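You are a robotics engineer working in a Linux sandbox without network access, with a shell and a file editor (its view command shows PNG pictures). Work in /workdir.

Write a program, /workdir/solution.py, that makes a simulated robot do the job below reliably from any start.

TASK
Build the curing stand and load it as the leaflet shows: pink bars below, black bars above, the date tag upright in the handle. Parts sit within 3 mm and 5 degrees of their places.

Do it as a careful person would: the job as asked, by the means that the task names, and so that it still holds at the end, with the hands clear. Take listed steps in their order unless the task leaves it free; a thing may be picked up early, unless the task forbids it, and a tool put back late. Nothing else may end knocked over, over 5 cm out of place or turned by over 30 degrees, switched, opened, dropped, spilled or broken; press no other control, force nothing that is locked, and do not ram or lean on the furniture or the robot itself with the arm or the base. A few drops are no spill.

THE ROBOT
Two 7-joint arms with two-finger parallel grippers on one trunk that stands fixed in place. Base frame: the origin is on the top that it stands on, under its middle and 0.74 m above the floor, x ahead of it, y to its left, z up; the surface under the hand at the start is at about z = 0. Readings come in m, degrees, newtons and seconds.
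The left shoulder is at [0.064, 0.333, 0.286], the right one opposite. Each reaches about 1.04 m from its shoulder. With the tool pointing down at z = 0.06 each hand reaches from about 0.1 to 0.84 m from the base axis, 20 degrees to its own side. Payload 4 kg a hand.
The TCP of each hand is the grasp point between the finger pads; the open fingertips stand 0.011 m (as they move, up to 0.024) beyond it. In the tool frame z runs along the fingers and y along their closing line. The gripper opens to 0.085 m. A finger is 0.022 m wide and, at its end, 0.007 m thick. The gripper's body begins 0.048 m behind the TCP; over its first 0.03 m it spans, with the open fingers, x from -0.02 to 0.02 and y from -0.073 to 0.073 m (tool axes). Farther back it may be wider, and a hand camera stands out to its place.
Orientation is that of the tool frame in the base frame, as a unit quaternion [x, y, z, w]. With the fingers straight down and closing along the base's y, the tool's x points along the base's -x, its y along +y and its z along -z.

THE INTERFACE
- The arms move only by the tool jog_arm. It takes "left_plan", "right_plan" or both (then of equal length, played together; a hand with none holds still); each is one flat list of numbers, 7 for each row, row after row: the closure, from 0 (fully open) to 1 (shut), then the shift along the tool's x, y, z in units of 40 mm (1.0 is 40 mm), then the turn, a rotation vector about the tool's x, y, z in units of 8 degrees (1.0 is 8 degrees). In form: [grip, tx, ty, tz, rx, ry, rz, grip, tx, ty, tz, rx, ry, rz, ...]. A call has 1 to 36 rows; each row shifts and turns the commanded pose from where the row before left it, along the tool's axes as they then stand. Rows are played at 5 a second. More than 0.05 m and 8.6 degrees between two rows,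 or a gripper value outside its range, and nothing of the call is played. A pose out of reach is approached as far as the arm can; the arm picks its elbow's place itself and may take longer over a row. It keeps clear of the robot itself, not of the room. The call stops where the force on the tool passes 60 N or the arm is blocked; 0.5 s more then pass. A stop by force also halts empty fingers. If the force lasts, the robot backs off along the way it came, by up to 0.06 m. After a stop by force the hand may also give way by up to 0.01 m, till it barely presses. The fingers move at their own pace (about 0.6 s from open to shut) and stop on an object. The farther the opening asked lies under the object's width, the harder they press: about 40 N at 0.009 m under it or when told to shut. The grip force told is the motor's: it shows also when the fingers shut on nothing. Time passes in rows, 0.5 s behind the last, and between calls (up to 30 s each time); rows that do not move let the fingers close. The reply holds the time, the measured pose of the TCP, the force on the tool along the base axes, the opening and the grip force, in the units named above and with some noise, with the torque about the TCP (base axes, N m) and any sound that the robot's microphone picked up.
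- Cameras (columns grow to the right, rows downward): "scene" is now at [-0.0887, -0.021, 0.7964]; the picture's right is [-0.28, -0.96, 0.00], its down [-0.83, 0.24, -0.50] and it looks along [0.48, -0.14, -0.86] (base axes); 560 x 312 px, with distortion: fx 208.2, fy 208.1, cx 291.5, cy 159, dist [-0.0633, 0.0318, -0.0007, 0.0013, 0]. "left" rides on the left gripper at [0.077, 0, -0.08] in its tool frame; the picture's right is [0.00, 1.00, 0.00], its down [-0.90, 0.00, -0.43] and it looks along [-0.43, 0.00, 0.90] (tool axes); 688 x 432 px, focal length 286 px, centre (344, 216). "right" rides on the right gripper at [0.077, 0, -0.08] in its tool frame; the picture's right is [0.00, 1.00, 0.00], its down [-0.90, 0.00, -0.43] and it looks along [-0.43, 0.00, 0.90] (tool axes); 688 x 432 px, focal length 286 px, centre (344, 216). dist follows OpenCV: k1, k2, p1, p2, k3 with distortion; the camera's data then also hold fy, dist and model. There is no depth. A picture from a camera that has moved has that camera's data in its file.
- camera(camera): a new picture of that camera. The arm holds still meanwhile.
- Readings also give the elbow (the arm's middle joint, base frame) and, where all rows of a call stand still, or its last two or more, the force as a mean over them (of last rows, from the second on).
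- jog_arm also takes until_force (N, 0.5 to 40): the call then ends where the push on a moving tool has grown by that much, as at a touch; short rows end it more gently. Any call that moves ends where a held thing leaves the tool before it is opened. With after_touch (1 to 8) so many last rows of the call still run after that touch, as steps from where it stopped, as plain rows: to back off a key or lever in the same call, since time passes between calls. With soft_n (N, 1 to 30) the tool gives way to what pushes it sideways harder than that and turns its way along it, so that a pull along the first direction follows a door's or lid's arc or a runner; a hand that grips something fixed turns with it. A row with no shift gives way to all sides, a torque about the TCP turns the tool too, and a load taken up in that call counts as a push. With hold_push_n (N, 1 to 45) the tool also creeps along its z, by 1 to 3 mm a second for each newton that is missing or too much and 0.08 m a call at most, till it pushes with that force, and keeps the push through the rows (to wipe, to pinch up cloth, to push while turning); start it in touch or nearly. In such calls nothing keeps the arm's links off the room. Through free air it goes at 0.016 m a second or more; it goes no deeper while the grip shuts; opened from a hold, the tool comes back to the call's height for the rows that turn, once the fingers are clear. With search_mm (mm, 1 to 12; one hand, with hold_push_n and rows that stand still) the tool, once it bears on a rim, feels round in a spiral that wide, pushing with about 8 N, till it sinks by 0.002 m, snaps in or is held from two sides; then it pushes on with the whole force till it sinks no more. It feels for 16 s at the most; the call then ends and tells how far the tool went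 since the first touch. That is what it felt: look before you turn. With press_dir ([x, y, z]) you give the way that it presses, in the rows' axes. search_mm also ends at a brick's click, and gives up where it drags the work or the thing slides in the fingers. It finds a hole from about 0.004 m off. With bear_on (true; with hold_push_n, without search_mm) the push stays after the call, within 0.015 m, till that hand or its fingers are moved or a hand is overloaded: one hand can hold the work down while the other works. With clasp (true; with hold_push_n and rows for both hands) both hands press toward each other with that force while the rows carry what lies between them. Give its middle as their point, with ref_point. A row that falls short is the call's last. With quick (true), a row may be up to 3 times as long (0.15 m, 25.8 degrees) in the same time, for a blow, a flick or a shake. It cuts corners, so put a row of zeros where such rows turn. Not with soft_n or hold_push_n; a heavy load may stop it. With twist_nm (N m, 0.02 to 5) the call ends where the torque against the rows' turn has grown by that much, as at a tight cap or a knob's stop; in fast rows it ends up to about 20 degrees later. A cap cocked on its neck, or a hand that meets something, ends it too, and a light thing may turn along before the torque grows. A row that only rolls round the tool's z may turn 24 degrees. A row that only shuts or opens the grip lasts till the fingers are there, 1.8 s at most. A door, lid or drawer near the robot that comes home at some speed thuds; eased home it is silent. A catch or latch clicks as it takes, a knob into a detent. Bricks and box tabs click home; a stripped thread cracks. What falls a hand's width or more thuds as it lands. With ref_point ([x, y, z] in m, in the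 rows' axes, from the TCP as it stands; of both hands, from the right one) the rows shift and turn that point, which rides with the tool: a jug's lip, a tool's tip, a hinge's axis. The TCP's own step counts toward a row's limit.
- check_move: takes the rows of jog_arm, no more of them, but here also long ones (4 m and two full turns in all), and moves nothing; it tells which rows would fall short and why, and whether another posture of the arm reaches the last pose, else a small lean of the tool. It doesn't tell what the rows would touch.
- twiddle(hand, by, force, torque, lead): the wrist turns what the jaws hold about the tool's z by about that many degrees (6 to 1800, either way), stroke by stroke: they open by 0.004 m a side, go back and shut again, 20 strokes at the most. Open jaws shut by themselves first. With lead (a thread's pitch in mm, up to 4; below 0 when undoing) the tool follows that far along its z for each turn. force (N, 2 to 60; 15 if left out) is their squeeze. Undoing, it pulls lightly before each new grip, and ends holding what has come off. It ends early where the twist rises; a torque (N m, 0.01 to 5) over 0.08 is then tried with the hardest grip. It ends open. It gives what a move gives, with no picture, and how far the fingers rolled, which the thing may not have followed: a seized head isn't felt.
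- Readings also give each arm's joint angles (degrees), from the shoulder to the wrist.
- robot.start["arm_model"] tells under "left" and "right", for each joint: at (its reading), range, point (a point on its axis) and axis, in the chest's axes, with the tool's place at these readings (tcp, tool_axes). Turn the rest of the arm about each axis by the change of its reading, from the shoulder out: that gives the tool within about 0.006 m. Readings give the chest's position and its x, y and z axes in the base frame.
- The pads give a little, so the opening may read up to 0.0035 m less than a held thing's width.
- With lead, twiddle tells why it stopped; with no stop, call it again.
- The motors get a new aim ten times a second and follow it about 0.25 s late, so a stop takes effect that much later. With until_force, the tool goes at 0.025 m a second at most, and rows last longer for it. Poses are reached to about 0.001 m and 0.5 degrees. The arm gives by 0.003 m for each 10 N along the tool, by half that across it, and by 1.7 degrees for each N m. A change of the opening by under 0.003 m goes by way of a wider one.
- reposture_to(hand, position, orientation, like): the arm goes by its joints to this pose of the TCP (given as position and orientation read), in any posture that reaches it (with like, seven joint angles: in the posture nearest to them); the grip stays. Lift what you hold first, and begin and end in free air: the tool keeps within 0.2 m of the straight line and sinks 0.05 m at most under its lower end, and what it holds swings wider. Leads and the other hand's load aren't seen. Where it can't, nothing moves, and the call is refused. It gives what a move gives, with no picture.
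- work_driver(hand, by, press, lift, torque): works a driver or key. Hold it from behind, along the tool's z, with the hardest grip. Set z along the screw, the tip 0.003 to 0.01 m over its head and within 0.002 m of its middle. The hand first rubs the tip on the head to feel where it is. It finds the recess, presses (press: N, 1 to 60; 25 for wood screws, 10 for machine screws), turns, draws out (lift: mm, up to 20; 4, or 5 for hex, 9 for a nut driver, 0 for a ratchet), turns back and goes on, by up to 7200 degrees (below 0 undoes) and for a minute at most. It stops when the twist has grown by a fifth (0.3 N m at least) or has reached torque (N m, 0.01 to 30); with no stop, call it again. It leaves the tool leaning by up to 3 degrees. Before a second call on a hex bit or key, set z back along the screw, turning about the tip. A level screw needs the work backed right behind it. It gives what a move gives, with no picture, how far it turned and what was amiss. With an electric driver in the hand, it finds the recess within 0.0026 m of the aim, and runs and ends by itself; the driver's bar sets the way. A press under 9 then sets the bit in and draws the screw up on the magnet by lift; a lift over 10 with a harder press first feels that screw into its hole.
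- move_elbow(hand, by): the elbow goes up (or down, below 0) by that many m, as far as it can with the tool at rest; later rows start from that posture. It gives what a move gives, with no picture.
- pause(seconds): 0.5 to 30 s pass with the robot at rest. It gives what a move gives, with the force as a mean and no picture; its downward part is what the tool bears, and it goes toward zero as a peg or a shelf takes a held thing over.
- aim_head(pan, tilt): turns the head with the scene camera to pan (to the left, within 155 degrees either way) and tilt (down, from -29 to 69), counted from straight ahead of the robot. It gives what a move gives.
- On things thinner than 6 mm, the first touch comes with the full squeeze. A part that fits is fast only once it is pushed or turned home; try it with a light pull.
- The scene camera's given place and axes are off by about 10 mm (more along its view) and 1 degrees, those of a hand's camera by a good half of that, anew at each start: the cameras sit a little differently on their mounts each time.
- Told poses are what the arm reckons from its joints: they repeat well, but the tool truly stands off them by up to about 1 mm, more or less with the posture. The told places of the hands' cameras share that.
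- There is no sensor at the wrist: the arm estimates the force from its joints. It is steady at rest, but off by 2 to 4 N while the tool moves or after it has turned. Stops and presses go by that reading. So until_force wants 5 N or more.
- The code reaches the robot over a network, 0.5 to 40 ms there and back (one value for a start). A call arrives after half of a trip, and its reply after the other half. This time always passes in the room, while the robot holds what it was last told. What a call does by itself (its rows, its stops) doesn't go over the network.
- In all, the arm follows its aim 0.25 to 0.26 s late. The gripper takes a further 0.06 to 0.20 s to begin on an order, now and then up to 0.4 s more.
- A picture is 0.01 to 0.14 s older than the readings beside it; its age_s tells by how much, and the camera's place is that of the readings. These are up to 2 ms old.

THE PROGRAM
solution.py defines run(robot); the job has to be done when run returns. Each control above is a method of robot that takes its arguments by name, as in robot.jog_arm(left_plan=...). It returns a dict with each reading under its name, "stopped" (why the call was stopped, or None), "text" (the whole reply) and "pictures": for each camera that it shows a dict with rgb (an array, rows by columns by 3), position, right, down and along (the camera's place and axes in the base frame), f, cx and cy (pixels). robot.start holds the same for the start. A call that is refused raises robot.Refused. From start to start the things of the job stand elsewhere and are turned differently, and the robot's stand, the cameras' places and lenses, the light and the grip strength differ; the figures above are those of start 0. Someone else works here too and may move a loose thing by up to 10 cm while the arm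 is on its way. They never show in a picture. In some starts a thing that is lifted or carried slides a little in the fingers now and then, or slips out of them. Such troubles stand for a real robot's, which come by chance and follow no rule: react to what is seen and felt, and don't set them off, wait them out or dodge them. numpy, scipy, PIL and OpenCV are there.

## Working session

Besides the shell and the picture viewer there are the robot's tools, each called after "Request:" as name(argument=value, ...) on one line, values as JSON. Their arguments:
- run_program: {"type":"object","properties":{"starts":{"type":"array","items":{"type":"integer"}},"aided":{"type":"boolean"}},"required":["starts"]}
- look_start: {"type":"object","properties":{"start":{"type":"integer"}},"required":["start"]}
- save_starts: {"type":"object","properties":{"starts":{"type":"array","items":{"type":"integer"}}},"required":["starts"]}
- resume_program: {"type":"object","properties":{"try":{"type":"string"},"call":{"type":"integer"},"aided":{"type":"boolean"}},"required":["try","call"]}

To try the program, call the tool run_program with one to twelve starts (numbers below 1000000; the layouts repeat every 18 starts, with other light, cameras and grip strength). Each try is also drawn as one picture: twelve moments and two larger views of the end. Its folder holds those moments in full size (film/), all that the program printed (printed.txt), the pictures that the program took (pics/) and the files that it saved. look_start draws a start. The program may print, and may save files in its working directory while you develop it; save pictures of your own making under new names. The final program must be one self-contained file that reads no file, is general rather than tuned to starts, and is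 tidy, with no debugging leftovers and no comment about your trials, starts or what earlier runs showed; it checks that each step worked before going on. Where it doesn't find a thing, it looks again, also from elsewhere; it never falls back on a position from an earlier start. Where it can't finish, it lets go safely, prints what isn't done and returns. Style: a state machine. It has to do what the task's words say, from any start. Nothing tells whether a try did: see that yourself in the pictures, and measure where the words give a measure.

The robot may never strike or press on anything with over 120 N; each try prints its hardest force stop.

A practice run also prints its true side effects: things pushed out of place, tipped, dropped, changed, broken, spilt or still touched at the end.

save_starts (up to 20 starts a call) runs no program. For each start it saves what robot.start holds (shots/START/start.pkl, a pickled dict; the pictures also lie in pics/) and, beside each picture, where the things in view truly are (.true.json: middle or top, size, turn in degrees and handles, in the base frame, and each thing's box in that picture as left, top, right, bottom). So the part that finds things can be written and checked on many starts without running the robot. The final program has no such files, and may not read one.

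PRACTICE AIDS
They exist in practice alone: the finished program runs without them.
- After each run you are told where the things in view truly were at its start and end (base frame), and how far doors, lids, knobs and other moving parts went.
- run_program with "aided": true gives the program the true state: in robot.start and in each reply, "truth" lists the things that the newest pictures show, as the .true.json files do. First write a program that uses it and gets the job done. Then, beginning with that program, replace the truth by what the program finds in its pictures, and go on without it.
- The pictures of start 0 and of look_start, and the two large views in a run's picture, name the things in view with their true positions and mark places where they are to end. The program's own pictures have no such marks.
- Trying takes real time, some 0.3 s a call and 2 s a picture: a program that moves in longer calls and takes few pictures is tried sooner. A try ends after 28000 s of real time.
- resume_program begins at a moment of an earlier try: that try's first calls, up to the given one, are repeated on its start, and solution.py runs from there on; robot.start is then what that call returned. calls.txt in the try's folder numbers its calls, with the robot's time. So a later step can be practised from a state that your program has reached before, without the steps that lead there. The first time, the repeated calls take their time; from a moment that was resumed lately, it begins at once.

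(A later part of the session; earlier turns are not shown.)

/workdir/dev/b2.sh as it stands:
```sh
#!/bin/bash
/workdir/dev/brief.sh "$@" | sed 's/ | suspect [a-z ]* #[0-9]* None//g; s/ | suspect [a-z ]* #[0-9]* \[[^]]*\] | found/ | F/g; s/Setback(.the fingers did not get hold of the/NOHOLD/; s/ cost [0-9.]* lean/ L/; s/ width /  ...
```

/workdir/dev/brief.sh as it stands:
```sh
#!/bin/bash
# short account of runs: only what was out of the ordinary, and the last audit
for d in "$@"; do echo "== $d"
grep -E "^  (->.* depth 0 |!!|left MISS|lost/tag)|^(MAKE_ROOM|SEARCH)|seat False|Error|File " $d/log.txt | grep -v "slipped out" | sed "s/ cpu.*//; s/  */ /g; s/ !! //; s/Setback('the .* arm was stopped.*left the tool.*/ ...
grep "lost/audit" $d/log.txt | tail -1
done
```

Request:
run_program(starts=[37,38,39,40,41,42,43,44,45,46])

```text
start 37: the program ran to its end; ended at 991 s after 544 calls; force stops 0; side effects: none; picture: runs/032_start37/film.png
truly, at the start (base frame, m): upper deck middle [0.221, 0.223, 0.035], turned 86.0 degrees; post middle [0.322, 0.185, 0.077], turned -90.0 degrees; post middle [0.322, 0.25, 0.077], turned -90.0 degrees; post middle [0.322, -0.245, 0.077], turned -90.0 degrees; post middle [0.322, -0.31, 0.077], turned -90.0 degrees; rose soap middle [0.437, 0.175, 0.051], turned 0.0 degrees; rose soap middle [0.17, -0.072, 0.042], turned 56.0 degrees; rose soap middle [0.404, 0.434, 0.042], turned -151.0 degrees; rose soap middle [0.577, -0.331, 0.014], turned 71.0 degrees; charcoal soap middle [0.161, -0.249, 0.042], turned -133.0 degrees; charcoal soap middle [0.578, 0.284, 0.014], turned 58.0 degrees; charcoal soap middle [0.299, -0.399, 0.051], turned 87.0 degrees; charcoal soap middle [0.356, 0.304, 0.051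], turned 8.0 degrees; date tag middle [0.249, -0.278, 0.036], turned -90.0 degrees; lower deck middle [0.442, -0.03, 0.021], turned -90.0 degrees; curing stand board middle [0.367, -0.03, 0.014], turned -90.0 degrees
truly, at the end (base frame, m): upper deck middle [0.443, -0.031, 0.159], turned -90.0 degrees; post middle [0.485, 0.105, 0.083], turned 30.0 degrees; post middle [0.399, 0.105, 0.083], turned -119.0 degrees; post middle [0.485, -0.165, 0.083], turned 119.0 degrees; post middle [0.399, -0.165, 0.083], turned -60.0 degrees; rose soap middle [0.443, 0.065, 0.069], turned 0.0 degrees; rose soap middle [0.443, 0.014, 0.069], turned -180.0 degrees; rose soap middle [0.443, -0.076, 0.069], turned -180.0 degrees; rose soap middle [0.442, -0.125, 0.069], turned -180.0 degrees; charcoal soap middle [0.442, -0.075, 0.181], turned 0.0 degrees; charcoal soap middle [0.444, -0.126, 0.181], turned 0.0 degrees; charcoal soap middle [0.442, 0.014, 0.181], turned 0.0 degrees; charcoal soap middle [0.443, 0.064, 0.181], turned 0.0 degrees; date tag middle [0.442, -0.03, 0.196], turned 180.0 degrees; slat middle [0.147, -0.815, 0.009], turned -92.0 degrees; washcloth middle [0.306, -0.904, 0.02], its own corners [[0.313, -0.907, 0.003], [0.36, -1.008, 0.003], [0.207, -0.881, 0.003], [0.35, -0.762, 0.004]], 32% lying open
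carry: the right arm was stopped: stopped in row 8 (right hand): the held thing left the tool; the commanded pose is now the measured one
done

start 38: the program ran to its end; ended at 789 s after 448 calls; force stops 0; side effects: none; picture: runs/032_start38/film.png
truly, at the start (base frame, m): upper deck middle [0.237, 0.059, 0.035], turned -79.0 degrees; post middle [0.322, 0.285, 0.077], turned -90.0 degrees; post middle [0.322, 0.35, 0.077], turned -90.0 degrees; post middle [0.322, -0.145, 0.077], turned -90.0 degrees; post middle [0.322, -0.21, 0.077], turned -90.0 degrees; rose soap middle [0.623, 0.438, 0.042], turned -142.0 degrees; rose soap middle [0.358, -0.367, 0.049], turned -114.0 degrees; rose soap middle [0.345, 0.551, 0.014], turned -171.0 degrees; rose soap middle [0.445, -0.125, 0.051], turned 29.0 degrees; charcoal soap middle [0.164, -0.281, 0.042], turned -134.0 degrees; charcoal soap middle [0.469, 0.415, 0.051], turned 20.0 degrees; charcoal soap middle [0.375, -0.431, 0.042], turned -180.0 degrees; charcoal soap middle [0.233, 0.35, 0.051], turned 14.0 degrees; date tag middle [0.25, -0.177, 0.036], turned -90.0 degrees; lower deck middle [0.442, 0.07, 0.021], turned -90.0 degrees; leaflet middle [0.632, 0.07, 0.133], turned -90.0 degrees
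truly, at the end (base frame, m): upper deck middle [0.442, 0.07, 0.159], turned -90.0 degrees; post middle [0.485, 0.205, 0.083], turned 0.0 degrees; post middle [0.399, 0.205, 0.083], turned 180.0 degrees; post middle [0.399, -0.065, 0.083], turned -60.0 degrees; rose soap middle [0.443, 0.115, 0.069], turned -180.0 degrees; rose soap middle [0.443, 0.026, 0.069], turned -180.0 degrees; rose soap middle [0.442, 0.165, 0.069], turned 0.0 degrees; rose soap middle [0.442, -0.025, 0.069], turned 0.0 degrees; charcoal soap middle [0.441, 0.025, 0.181], turned 0.0 degrees; charcoal soap middle [0.442, 0.165, 0.181], turned 0.0 degrees; charcoal soap middle [0.444, -0.025, 0.181], turned -180.0 degrees; charcoal soap middle [0.442, 0.115, 0.181], turned 1.0 degrees; date tag middle [0.442, 0.07, 0.196], turned 0.0 degrees; washcloth middle [0.306, -0.803, 0.02], its own corners [[0.313, -0.807, 0.003], [0.36, -0.908, 0.003], [0.207, -0.781, 0.003], [0.35, -0.662, 0.004]], 32% lying open; slat middle [0.147, -0.715, 0.009], turned -92.0 degrees
grasp: the left arm was stopped: stopped in row 6 (left hand): the held thing left the tool; the commanded pose is now the measured one
done

start 39: the program ran to its end; ended at 983 s after 557 calls; force stops 0; side effects: none; picture: runs/032_start39/film.png
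truly, at the start (base frame, m): upper deck middle [0.209, 0.079, 0.035], turned -138.0 degrees; post middle [0.322, 0.285, 0.077], turned -90.0 degrees; post middle [0.322, 0.35, 0.077], turned -90.0 degrees; post middle [0.322, -0.145, 0.077], turned -90.0 degrees; post middle [0.322, -0.21, 0.077], turned -90.0 degrees; rose soap middle [0.367, 0.295, 0.051], turned -95.0 degrees; rose soap middle [0.231, -0.269, 0.051], turned 13.0 degrees; rose soap middle [0.413, 0.432, 0.051], turned -42.0 degrees; rose soap middle [0.408, -0.179, 0.051], turned 58.0 degrees; charcoal soap middle [0.586, -0.193, 0.014], turned -78.0 degrees; charcoal soap middle [0.24, 0.38, 0.051], turned 178.0 degrees; charcoal soap middle [0.332, -0.32, 0.051], turned 1.0 degrees; charcoal soap middle [0.332, 0.478, 0.051], turned 101.0 degrees; date tag middle [0.25, -0.177, 0.036], turned -90.0 degrees; lower deck middle [0.442, 0.07, 0.021], turned -90.0 degrees; leaflet middle [0.632, 0.07, 0.133], turned -90.0 degrees
truly, at the end (base frame, m): upper deck middle [0.442, 0.07, 0.159], turned -90.0 degrees; post middle [0.399, 0.205, 0.083], turned 179.0 degrees; post middle [0.399, -0.065, 0.083], turned 150.0 degrees; post middle [0.485, -0.065, 0.083], turned -60.0 degrees; post middle [0.485, 0.205, 0.083], turned -60.0 degrees; rose soap middle [0.442, 0.166, 0.069], turned 0.0 degrees; rose soap middle [0.442, 0.025, 0.069], turned -180.0 degrees; rose soap middle [0.442, 0.115, 0.069], turned 0.0 degrees; rose soap middle [0.443, -0.025, 0.069], turned 0.0 degrees; charcoal soap middle [0.442, 0.114, 0.181], turned 0.0 degrees; charcoal soap middle [0.443, -0.025, 0.181], turned 0.0 degrees; charcoal soap middle [0.442, 0.025, 0.181], turned -180.0 degrees; charcoal soap middle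 [0.442, 0.166, 0.181], turned 0.0 degrees; date tag middle [0.442, 0.07, 0.196], turned 0.0 degrees; washcloth middle [0.306, -0.803, 0.02], its own corners [[0.313, -0.807, 0.003], [0.36, -0.908, 0.003], [0.207, -0.781, 0.003], [0.35, -0.662, 0.004]], 32% lying open; slat middle [0.147, -0.715, 0.009], turned -92.0 degrees
align: the black bar has slid too far in the fingers
align: the black bar has slid too far in the fingers
done

start 40: the program did not end by itself; ended at 93 s after 42 calls; force stops 0; side effects: none; picture: runs/032_start40/film.png
truly, at the start (base frame, m): upper deck middle [0.209, 0.061, 0.035], turned 53.0 degrees; post middle [0.322, 0.285, 0.077], turned -90.0 degrees; post middle [0.322, 0.35, 0.077], turned -90.0 degrees; post middle [0.322, -0.145, 0.077], turned -90.0 degrees; post middle [0.322, -0.21, 0.077], turned -90.0 degrees; rose soap middle [0.259, 0.282, 0.051], turned -2.0 degrees; rose soap middle [0.341, -0.351, 0.051], turned 92.0 degrees; rose soap middle [0.404, 0.357, 0.051], turned 20.0 degrees; rose soap middle [0.122, -0.196, 0.042], turned -64.0 degrees; charcoal soap middle [0.257, -0.302, 0.051], turned 107.0 degrees; charcoal soap middle [0.242, 0.387, 0.051], turned -54.0 degrees; charcoal soap middle [0.4, -0.297, 0.051], turned 77.0 degrees; charcoal soap middle [0.34, 0.432, 0.051], turned 14.0 degrees; date tag middle [0.25, -0.177, 0.036], turned -90.0 degrees; lower deck middle [0.442, 0.07, 0.021], turned -90.0 degrees; leaflet middle [0.632, 0.07, 0.133], turned -90.0 degrees
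truly, at the end (base frame, m): upper deck middle [0.209, 0.061, 0.035], turned 53.0 degrees; post middle [0.322, 0.285, 0.077], turned -90.0 degrees; post middle [0.322, 0.35, 0.077], turned -90.0 degrees; post middle [0.322, -0.145, 0.077], turned -90.0 degrees; post middle [0.322, -0.21, 0.077], turned -90.0 degrees; rose soap middle [0.259, 0.282, 0.051], turned -2.0 degrees; rose soap middle [0.341, -0.351, 0.051], turned 92.0 degrees; rose soap middle [0.404, 0.357, 0.051], turned 20.0 degrees; rose soap middle [0.122, -0.196, 0.042], turned -64.0 degrees; charcoal soap middle [0.257, -0.302, 0.051], turned 107.0 degrees; charcoal soap middle [0.242, 0.387, 0.051], turned -54.0 degrees; charcoal soap middle [0.4, -0.297, 0.051], turned 77.0 degrees; charcoal soap middle [0.34, 0.432, 0.051], turned 14.0 degrees; date tag middle [0.25, -0.177, 0.036], turned -90.0 degrees; lower deck middle [0.442, 0.07, 0.021], turned -90.0 degrees; curing stand board middle [0.367, 0.07, 0.014], turned -90.0 degrees

start 41: the program ran to its end; ended at 752 s after 427 calls; force stops 0; side effects: none; picture: runs/032_start41/film.png
truly, at the start (base frame, m): upper deck middle [0.228, 0.005, 0.035], turned 85.0 degrees; post middle [0.272, 0.235, 0.077], turned -90.0 degrees; post middle [0.272, 0.3, 0.077], turned -90.0 degrees; post middle [0.272, -0.195, 0.077], turned -90.0 degrees; post middle [0.272, -0.26, 0.077], turned -90.0 degrees; rose soap middle [0.363, 0.39, 0.051], turned -108.0 degrees; rose soap middle [0.24, -0.46, 0.014], turned -41.0 degrees; rose soap middle [0.361, 0.245, 0.051], turned 58.0 degrees; rose soap middle [0.097, -0.228, 0.042], turned 149.0 degrees; charcoal soap middle [0.342, -0.22, 0.051], turned 86.0 degrees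; charcoal soap middle [0.253, 0.401, 0.051], turned -63.0 degrees; charcoal soap middle [0.434, -0.37, 0.051], turned 9.0 degrees; charcoal soap middle [0.43, 0.543, 0.042], turned 95.0 degrees; date tag middle [0.2, -0.227, 0.036], turned -90.0 degrees; leaflet middle [0.584, 0.02, 0.133], turned -90.0 degrees; lower deck middle [0.392, 0.02, 0.021], turned -90.0 degrees
truly, at the end (base frame, m): upper deck middle [0.393, 0.021, 0.159], turned 90.0 degrees; post middle [0.349, 0.155, 0.083], turned -150.0 degrees; post middle [0.435, 0.155, 0.083], turned 90.0 degrees; post middle [0.349, -0.115, 0.083], turned -90.0 degrees; rose soap middle [0.392, 0.065, 0.069], turned 0.0 degrees; rose soap middle [0.392, -0.075, 0.069], turned -180.0 degrees; rose soap middle [0.392, -0.026, 0.069], turned -180.0 degrees; rose soap middle [0.392, 0.115, 0.069], turned -180.0 degrees; charcoal soap middle [0.394, 0.066, 0.181], turned -180.0 degrees; charcoal soap middle [0.393, -0.023, 0.181], turned 0.0 degrees; charcoal soap middle [0.393, -0.073, 0.181], turned 1.0 degrees; charcoal soap middle [0.394, 0.116, 0.181], turned 0.0 degrees; date tag middle [0.393, 0.021, 0.196], turned -180.0 degrees; washcloth middle [0.256, -0.854, 0.02], its own corners [[0.263, -0.857, 0.003], [0.31, -0.958, 0.003], [0.157, -0.831, 0.003], [0.3, -0.712, 0.004]], 32% lying open; slat middle [0.097, -0.765, 0.009], turned -92.0 degrees
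done

start 42: the program ran to its end; ended at 875 s after 506 calls; force stops 0; side effects: none; picture: runs/032_start42/film.png
truly, at the start (base frame, m): upper deck middle [0.151, -0.024, 0.034], turned -76.0 degrees; post middle [0.272, 0.135, 0.077], turned -90.0 degrees; post middle [0.272, 0.2, 0.077], turned -90.0 degrees; post middle [0.272, -0.295, 0.077], turned -90.0 degrees; post middle [0.272, -0.36, 0.077], turned -90.0 degrees; rose soap middle [0.342, 0.224, 0.051], turned 165.0 degrees; rose soap middle [0.404, -0.486, 0.051], turned -38.0 degrees; rose soap middle [0.304, 0.321, 0.051], turned 83.0 degrees; rose soap middle [0.291, -0.456, 0.051], turned -128.0 degrees; charcoal soap middle [0.442, -0.405, 0.051], turned -140.0 degrees; charcoal soap middle [0.52, 0.382, 0.042], turned 146.0 degrees; charcoal soap middle [0.214, -0.41, 0.051], turned 67.0 degrees; charcoal soap middle [0.529, 0.241, 0.014], turned 100.0 degrees; date tag middle [0.2, -0.328, 0.036], turned -90.0 degrees; leaflet middle [0.582, -0.08, 0.133], turned -90.0 degrees; lower deck middle [0.392, -0.08, 0.021], turned -90.0 degrees
truly, at the end (base frame, m): upper deck middle [0.393, -0.081, 0.159], turned -90.0 degrees; post middle [0.349, 0.055, 0.083], turned -90.0 degrees; post middle [0.435, -0.215, 0.083], turned -120.0 degrees; post middle [0.349, -0.215, 0.083], turned -90.0 degrees; post middle [0.435, 0.055, 0.083], turned -150.0 degrees; rose soap middle [0.392, -0.035, 0.069], turned -180.0 degrees; rose soap middle [0.392, 0.014, 0.069], turned 0.0 degrees; rose soap middle [0.392, -0.175, 0.069], turned -180.0 degrees; rose soap middle [0.392, -0.125, 0.069], turned 0.0 degrees; charcoal soap middle [0.393, -0.126, 0.181], turned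 0.0 degrees; charcoal soap middle [0.394, 0.014, 0.181], turned 180.0 degrees; charcoal soap middle [0.392, -0.176, 0.181], turned 0.0 degrees; charcoal soap middle [0.394, -0.036, 0.181], turned 0.0 degrees; date tag middle [0.393, -0.081, 0.196], turned 0.0 degrees; slat middle [0.097, -0.865, 0.009], turned -92.0 degrees; washcloth middle [0.256, -0.954, 0.02], its own corners [[0.263, -0.957, 0.003], [0.31, -1.058, 0.003], [0.157, -0.931, 0.003], [0.3, -0.812, 0.004]], 32% lying open
done

start 43: the program ran to its end; ended at 923 s after 450 calls; force stops 0; side effects: none; picture: runs/032_start43/film.png
truly, at the start (base frame, m): upper deck middle [0.24, 0.046, 0.035], turned -90.0 degrees; post middle [0.322, 0.235, 0.077], turned -90.0 degrees; post middle [0.322, 0.3, 0.077], turned -90.0 degrees; post middle [0.322, -0.195, 0.077], turned -90.0 degrees; post middle [0.322, -0.26, 0.077], turned -90.0 degrees; rose soap middle [0.538, 0.523, 0.042], turned 67.0 degrees; rose soap middle [0.318, -0.339, 0.051], turned 95.0 degrees; rose soap middle [0.238, 0.225, 0.051], turned 179.0 degrees; rose soap middle [0.481, -0.266, 0.051], turned 107.0 degrees; charcoal soap middle [0.159, -0.258, 0.014], turned -77.0 degrees; charcoal soap middle [0.261, 0.348, 0.051], turned -34.0 degrees; charcoal soap middle [0.462, -0.392, 0.051], turned -46.0 degrees; charcoal soap middle [0.446, 0.251, 0.051], turned -21.0 degrees; date tag middle [0.25, -0.227, 0.036], turned -90.0 degrees; leaflet middle [0.632, 0.02, 0.133], turned -90.0 degrees; lower deck middle [0.442, 0.02, 0.021], turned -90.0 degrees
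truly, at the end (base frame, m): upper deck middle [0.441, 0.021, 0.159], turned -90.0 degrees; post middle [0.485, 0.156, 0.083], turned 41.0 degrees; post middle [0.399, 0.155, 0.083], turned -180.0 degrees; post middle [0.485, -0.115, 0.083], turned -60.0 degrees; post middle [0.399, -0.115, 0.083], turned -180.0 degrees; rose soap middle [0.442, 0.115, 0.069], turned 0.0 degrees; rose soap middle [0.443, -0.075, 0.069], turned -180.0 degrees; rose soap middle [0.443, 0.065, 0.069], turned 180.0 degrees; rose soap middle [0.442, -0.025, 0.069], turned 180.0 degrees; charcoal soap middle [0.442, -0.025, 0.181], turned -179.0 degrees; charcoal soap middle [0.442, 0.066, 0.181], turned 0.0 degrees; charcoal soap middle [0.441, -0.075, 0.181], turned 0.0 degrees; charcoal soap middle [0.442, 0.116, 0.181], turned 0.0 degrees; date tag middle [0.442, 0.02, 0.196], turned 0.0 degrees; washcloth middle [0.306, -0.853, 0.02], its own corners [[0.313, -0.857, 0.003], [0.36, -0.958, 0.003], [0.207, -0.831, 0.003], [0.35, -0.712, 0.004]], 32% lying open; slat middle [0.147, -0.765, 0.009], turned -92.0 degrees
done

start 44: the program did not end by itself; ended at 96 s after 41 calls; force stops 0; side effects: none; picture: runs/032_start44/film.png
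truly, at the start (base frame, m): upper deck middle [0.202, -0.037, 0.034], turned 65.0 degrees; post middle [0.322, 0.185, 0.077], turned -90.0 degrees; post middle [0.322, 0.25, 0.077], turned -90.0 degrees; post middle [0.322, -0.245, 0.077], turned -90.0 degrees; post middle [0.322, -0.31, 0.077], turned -90.0 degrees; rose soap middle [0.303, 0.359, 0.051], turned -88.0 degrees; rose soap middle [0.285, -0.25, 0.051], turned -92.0 degrees; rose soap middle [0.483, 0.28, 0.051], turned -177.0 degrees; rose soap middle [0.32, -0.412, 0.051], turned -161.0 degrees; charcoal soap middle [0.509, -0.377, 0.051], turned 44.0 degrees; charcoal soap middle [0.241, 0.165, 0.051], turned 164.0 degrees; charcoal soap middle [0.396, -0.293, 0.051], turned 10.0 degrees; charcoal soap middle [0.391, 0.358, 0.051], turned 126.0 degrees; date tag middle [0.25, -0.277, 0.036], turned -90.0 degrees; leaflet middle [0.632, -0.03, 0.133], turned -90.0 degrees; washcloth middle [0.306, -0.903, 0.02], its own corners [[0.314, -0.907, 0.003], [0.36, -1.008, 0.003], [0.207, -0.881, 0.003], [0.35, -0.762, 0.004]], 32% lying open
truly, at the end (base frame, m): upper deck middle [0.202, -0.037, 0.034], turned 65.0 degrees; post middle [0.322, 0.185, 0.077], turned -90.0 degrees; post middle [0.322, 0.25, 0.077], turned -90.0 degrees; post middle [0.322, -0.245, 0.077], turned -90.0 degrees; post middle [0.322, -0.31, 0.077], turned -90.0 degrees; rose soap middle [0.303, 0.359, 0.051], turned -88.0 degrees; rose soap middle [0.285, -0.25, 0.051], turned -92.0 degrees; rose soap middle [0.483, 0.28, 0.051], turned -177.0 degrees; rose soap middle [0.32, -0.412, 0.051], turned -161.0 degrees; charcoal soap middle [0.509, -0.377, 0.051], turned 44.0 degrees; charcoal soap middle [0.241, 0.165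, 0.051], turned 164.0 degrees; charcoal soap middle [0.396, -0.293, 0.051], turned 10.0 degrees; charcoal soap middle [0.391, 0.358, 0.051], turned 126.0 degrees; date tag middle [0.25, -0.277, 0.036], turned -90.0 degrees; lower deck middle [0.442, -0.03, 0.021], turned -90.0 degrees; curing stand board middle [0.367, -0.03, 0.014], turned -90.0 degrees

start 45: the program ran to its end; ended at 949 s after 482 calls; force stops 0; side effects: none; picture: runs/032_start45/film.png
truly, at the start (base frame, m): upper deck middle [0.282, -0.03, 0.035], turned -90.0 degrees; post middle [0.322, 0.185, 0.077], turned -90.0 degrees; post middle [0.322, 0.25, 0.077], turned -90.0 degrees; post middle [0.322, -0.245, 0.077], turned -90.0 degrees; post middle [0.322, -0.31, 0.077], turned -90.0 degrees; rose soap middle [0.271, 0.299, 0.051], turned 103.0 degrees; rose soap middle [0.573, -0.459, 0.014], turned 37.0 degrees; rose soap middle [0.234, 0.199, 0.051], turned 62.0 degrees; rose soap middle [0.429, -0.278, 0.051], turned -10.0 degrees; charcoal soap middle [0.148, -0.305, 0.042], turned 99.0 degrees; charcoal soap middle [0.458, 0.318, 0.051], turned -9.0 degrees; charcoal soap middle [0.443, -0.524, 0.042], turned 24.0 degrees; charcoal soap middle [0.337, 0.331, 0.051], turned 114.0 degrees; date tag middle [0.25, -0.277, 0.036], turned -90.0 degrees; leaflet middle [0.632, -0.03, 0.133], turned -90.0 degrees; lower deck middle [0.442, -0.03, 0.021], turned -90.0 degrees
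truly, at the end (base frame, m): upper deck middle [0.443, -0.031, 0.159], turned 90.0 degrees; post middle [0.485, 0.105, 0.083], turned -30.0 degrees; post middle [0.399, 0.105, 0.083], turned -150.0 degrees; post middle [0.399, -0.165, 0.083], turned -30.0 degrees; post middle [0.485, -0.165, 0.083], turned 0.0 degrees; rose soap middle [0.443, -0.125, 0.069], turned 0.0 degrees; rose soap middle [0.442, 0.065, 0.069], turned -180.0 degrees; rose soap middle [0.443, -0.075, 0.069], turned 0.0 degrees; rose soap middle [0.442, 0.016, 0.069], turned 0.0 degrees; charcoal soap middle [0.444, -0.075, 0.181], turned 0.0 degrees; charcoal soap middle [0.444, 0.064, 0.181], turned 0.0 degrees; charcoal soap middle [0.444, -0.126, 0.181], turned 0.0 degrees; charcoal soap middle [0.444, 0.014, 0.181], turned 0.0 degrees; date tag middle [0.443, -0.031, 0.196], turned 0.0 degrees; slat middle [0.147, -0.815, 0.009], turned -92.0 degrees; washcloth middle [0.306, -0.903, 0.02], its own corners [[0.314, -0.907, 0.003], [0.36, -1.008, 0.003], [0.207, -0.881, 0.003], [0.35, -0.762, 0.004]], 32% lying open
done

start 46: the program ran to its end; ended at 932 s after 454 calls; force stops 0; side effects: none; picture: runs/032_start46/film.png
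truly, at the start (base frame, m): upper deck middle [0.13, 0.059, 0.032], turned 87.0 degrees; post middle [0.272, 0.235, 0.077], turned -90.0 degrees; post middle [0.272, 0.3, 0.077], turned -90.0 degrees; post middle [0.272, -0.195, 0.077], turned -90.0 degrees; post middle [0.272, -0.26, 0.077], turned -90.0 degrees; rose soap middle [0.529, 0.427, 0.042], turned 118.0 degrees; rose soap middle [0.255, -0.09, 0.051], turned -34.0 degrees; rose soap middle [0.444, 0.304, 0.051], turned -115.0 degrees; rose soap middle [0.401, -0.374, 0.051], turned 117.0 degrees; charcoal soap middle [0.524, -0.286, 0.014], turned -135.0 degrees; charcoal soap middle [0.281, 0.074, 0.051], turned -99.0 degrees; charcoal soap middle [0.018, -0.158, 0.042], turned 25.0 degrees; charcoal soap middle [0.27, 0.413, 0.051], turned -52.0 degrees; date tag middle [0.199, -0.227, 0.036], turned -90.0 degrees; leaflet middle [0.582, 0.02, 0.133], turned -90.0 degrees; lower deck middle [0.392, 0.02, 0.021], turned -90.0 degrees
truly, at the end (base frame, m): upper deck middle [0.393, 0.021, 0.159], turned 90.0 degrees; post middle [0.435, -0.115, 0.083], turned -120.0 degrees; post middle [0.349, 0.155, 0.083], turned 150.0 degrees; post middle [0.435, 0.155, 0.083], turned 90.0 degrees; post middle [0.349, -0.115, 0.083], turned -90.0 degrees; rose soap middle [0.391, 0.116, 0.069], turned 180.0 degrees; rose soap middle [0.393, -0.025, 0.069], turned 0.0 degrees; rose soap middle [0.392, -0.075, 0.069], turned 0.0 degrees; rose soap middle [0.392, 0.065, 0.069], turned 180.0 degrees; charcoal soap middle [0.393, 0.066, 0.181], turned 0.0 degrees; charcoal soap middle [0.392, -0.024, 0.181], turned 180.0 degrees; charcoal soap middle [0.393, 0.116, 0.181], turned 0.0 degrees; charcoal soap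 middle [0.391, -0.075, 0.181], turned -180.0 degrees; date tag middle [0.392, 0.02, 0.196], turned 180.0 degrees; washcloth middle [0.256, -0.854, 0.02], its own corners [[0.263, -0.857, 0.003], [0.31, -0.958, 0.003], [0.157, -0.831, 0.003], [0.3, -0.712, 0.004]], 32% lying open; slat middle [0.097, -0.765, 0.009], turned -92.0 degrees
done
```

```bash
cd /workdir; for s in 40 44; do echo == $s; cat runs/032_start$s/printed.txt | tail -20; tail -8 runs/032_start$s/log.txt | cut -c1-200; tail -3 runs/032_start$s/calls.txt; ls runs/032_start$s; done; dev/b2.sh runs/032_start{37,38,39,41,42,43,45,46}
```

```text
== 40
   #36 82s jog_arm r rows=11  p=[429.1  70.9 200.9] F=[ 2. -0. -2.] w=85.1 g=0 J=[ 35  39 -22  74  15  70 -58]
   #37 look right
   #38 86s jog_arm r rows=16  p=[409.   61.2 200.8] F=[ 3.  0. -2.] w=85.1 g=0 J=[ 24  41 -44  78  29  72  19]
   #39 88s move_elbow r rows=0 {'by': 0.2} p=[409.1  60.9 201.1] F=[ 2. -0. -1.] w=85.1 g=0 J=[ 36  36 -21  79  13  68  32]
      text ['right hand out of reach, approached as far as the arm can: row 1']
   #40 look right
   #41 93s jog_arm r rows=25  p=[409.2  31.6 200.9] F=[ 3. -1. -1.] w=85.1 g=0 J=[  57   31   18   85  -10   65 -107]
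   #42 look right
40 87.5 s camera
41 93.2 s jog_arm
42 93.2 s camera
calls.txt
film
film.png
log.txt
pics
printed.txt
solution.py
v008.pkl
v010.pkl
v013.pkl
v015.pkl
v018.pkl
v021.pkl
v023.pkl
v028.pkl
v030.pkl
v033.pkl
v035.pkl
v037.pkl
v040.pkl
v042.pkl
== 44
   #35 85s jog_arm r rows=11  p=[428.8 -29.5 200.2] F=[1. 0. 0.] w=85.3 g=0 J=[ 26  30 -20  89  11  63 -48]
   #36 look right
   #37 89s jog_arm r rows=16  p=[408.5 -40.4 200.6] F=[2. 1. 1.] w=85.3 g=0 J=[ 12  32 -44  93  24  65  28]
   #38 90s move_elbow r rows=0 {'by': 0.2} p=[408.6 -40.2 200.8] F=[2. 0. 1.] w=85.3 g=0 J=[ 21  28 -28  93  15  62  37]
      text ['right hand out of reach, approached as far as the arm can: row 1']
   #39 look right
   #40 96s jog_arm r rows=25  p=[409.2 -69.6 200.6] F=[2. 0. 1.] w=85.3 g=0 J=[  44   23   10   98   -5   59 -102]
   #41 look right
39 90.3 s camera
40 96.0 s jog_arm
41 96.0 s camera
calls.txt
film
film.png
log.txt
pics
printed.txt
solution.py
v008.pkl
v010.pkl
v013.pkl
v015.pkl
v017.pkl
v020.pkl
v022.pkl
v026.pkl
v028.pkl
v032.pkl
v034.pkl
v036.pkl
v039.pkl
v041.pkl
== runs/032_start37
 -> pink bar 6 right L 90 w75 from [577 -330 14] to [442 -289 23 ]
 -> pink bar 6 right L 75 w75 from [441 -289 23] to [462 -369 50 ]
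SLIP | S#147 | found pink bar 0.85 [474 -238 28] u[0.01 1 0.06]
 -> pink bar 6 left L 45 w75 from [473 -238 27] to [261 -49 50 ]
held pink bar True #189 [-0.1 0.2 3.5 0 0.7 0.1]
held upper deck True #320 [-0.2 0 7 0 -0.1 0.1] |  left MISS |  left MISS |  left MISS
 -> black bar 13 left L 90 w75 from [579 284 13 ] to [281 -29 23 ]
 -> black bar 13 left L 60 w75 from [281 -29 23] to [461 270 50 ]
held date tag True #523 [1.1 -0 5.2 0 -0.6 -0 ]
 lost/tag top 0.5
  lost/audit da1.1/1.0 bl1.1/0.6 bl0.9/0.6 bl1.0/0.6 bl1.0/0.4
== runs/032_start38
 -> pink bar 9 left L 45 w75 from [345 551 13] to [142 -150 41 ]
held pink bar True #125 [-3.9 0 3.7 -0 -0.6 0 ]
SLIP | S#146 | found pink bar 0.82 [141 -143 42] u[-0 -0 1]
held pink bar True #164 [-0.3 0 5.5 0 0.6 0.1]
held date tag True #426 [1.1 -0.1 3.7 0 0.2 0 ]
 lost/tag top -0.2
  lost/audit da0.9/1.3 bl1.4/0.2 bl0.7/0.5 bl0.7/1.4 bl1.6/0.4
== runs/032_start39
 |  left MISS |  left MISS | S#336 | found black bar 0.57 [440 25 184] u[0.08 0 1 ] |  left MISS |  left MISS |  left MISS
Setback('the black bar has slid too far in the fingers')
Setback('the black bar has slid too far in the fingers')
MAKE_ROOM (#442)
drag black bar right behind cost 1.0 at [519 -154 44] z [0.1 0.18 -0.98] by [74 -42 0] | S#450 | found black bar 0.63 [649 -230 14] u[0.01 1 -0 ]
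 -> black bar 13 right L 90 w75 from [648 -230 13] to [442 -189 23 ]
 -> black bar 13 right L 60 w75 from [442 -189 22] to [462 -229 50 ]
 lost/tag top -0.5
  lost/audit da1.1/1.2 bl1.4/0.5 bl0.5/0.7 bl0.9/0.2 bl0.4/1.1
== runs/032_start41
 -> pink bar 9 right L 45 w75 from [240 -460 12] to [412 261 50 ]
held black bar True #328 [-0.7 -0 3.1 0.1 0.9 0 ]
 lost/tag top -0.7
  lost/audit da1.0/0.3 bl0.6/0.5 bl0.4/1.0 bl0.9/0.5 bl0.2/0.8
== runs/032_start42
 |  left MISS
 -> black bar 13 left L 90 w75 from [529 241 14] to [231 -60 23 ]
 -> black bar 13 left L 60 w75 from [231 -60 22] to [411 219 50 ] |  left MISS |  left MISS
held date tag True #463 [-2.8 0.1 2.4 0 0 -0.1]
 seat False lost False
 lost/tag top 0.3
  lost/audit da0.7/2.1 bl1.1/0.6 bl0.4/0.4 bl0.7/0.5 bl1.5/0.6
== runs/032_start43
 -> black bar 13 left L 105 w75 from [158 -257 13] to [282 -79 23 ]
 -> black bar 13 right L 45 w75 from [282 -79 23] to [462 260 50 ]
held black bar True #397 [-0.6 0.1 6.1 0.1 -0.3 0.1]
held date tag True #429 [1.2 0.1 2.8 -0 0 -0 ]
 lost/tag top -0.7
  lost/audit da1.3/1.5 bl2.4/1.0 bl0.8/0.8 bl0.9/0.9 bl1.4/1.2
== runs/032_start45
held pink bar True #98 [-0.1 0.1 8.3 0.1 -0.4 0 ]
held pink bar True #100 [0.2 0 6.9 0 0.2 -0.1]
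 -> pink bar 3 right L 75 w75 from [572 -459 14] to [442 -290 23 ]
 -> pink bar 3 right L 45 w75 from [441 -290 23] to [462 209 50 ]
held black bar True #351 [-0.3 0.1 6.1 0.1 0.1 -0 ]
 -> black bar 13 right L 45 w75 from [146 -305 41] to [462 -370 50 ] |  left MISS
 lost/tag top -0.5
  lost/audit da1.0/1.9 bl0.6/1.5 bl2.2/0.8 bl0.5/0.4 bl0.8/0.9
== runs/032_start46
 -> black bar 13 right L 75 w75 from [523 -286 14 ] to [231 60 23 ]
 -> black bar 13 right L 75 w75 from [231 59 23 ] to [351 -359 50 ]
 lost/tag top -0.5
  lost/audit da1.0/1.1 bl1.0/0.2 bl1.8/0.7 bl0.4/0.3 bl0.2/0.5
```

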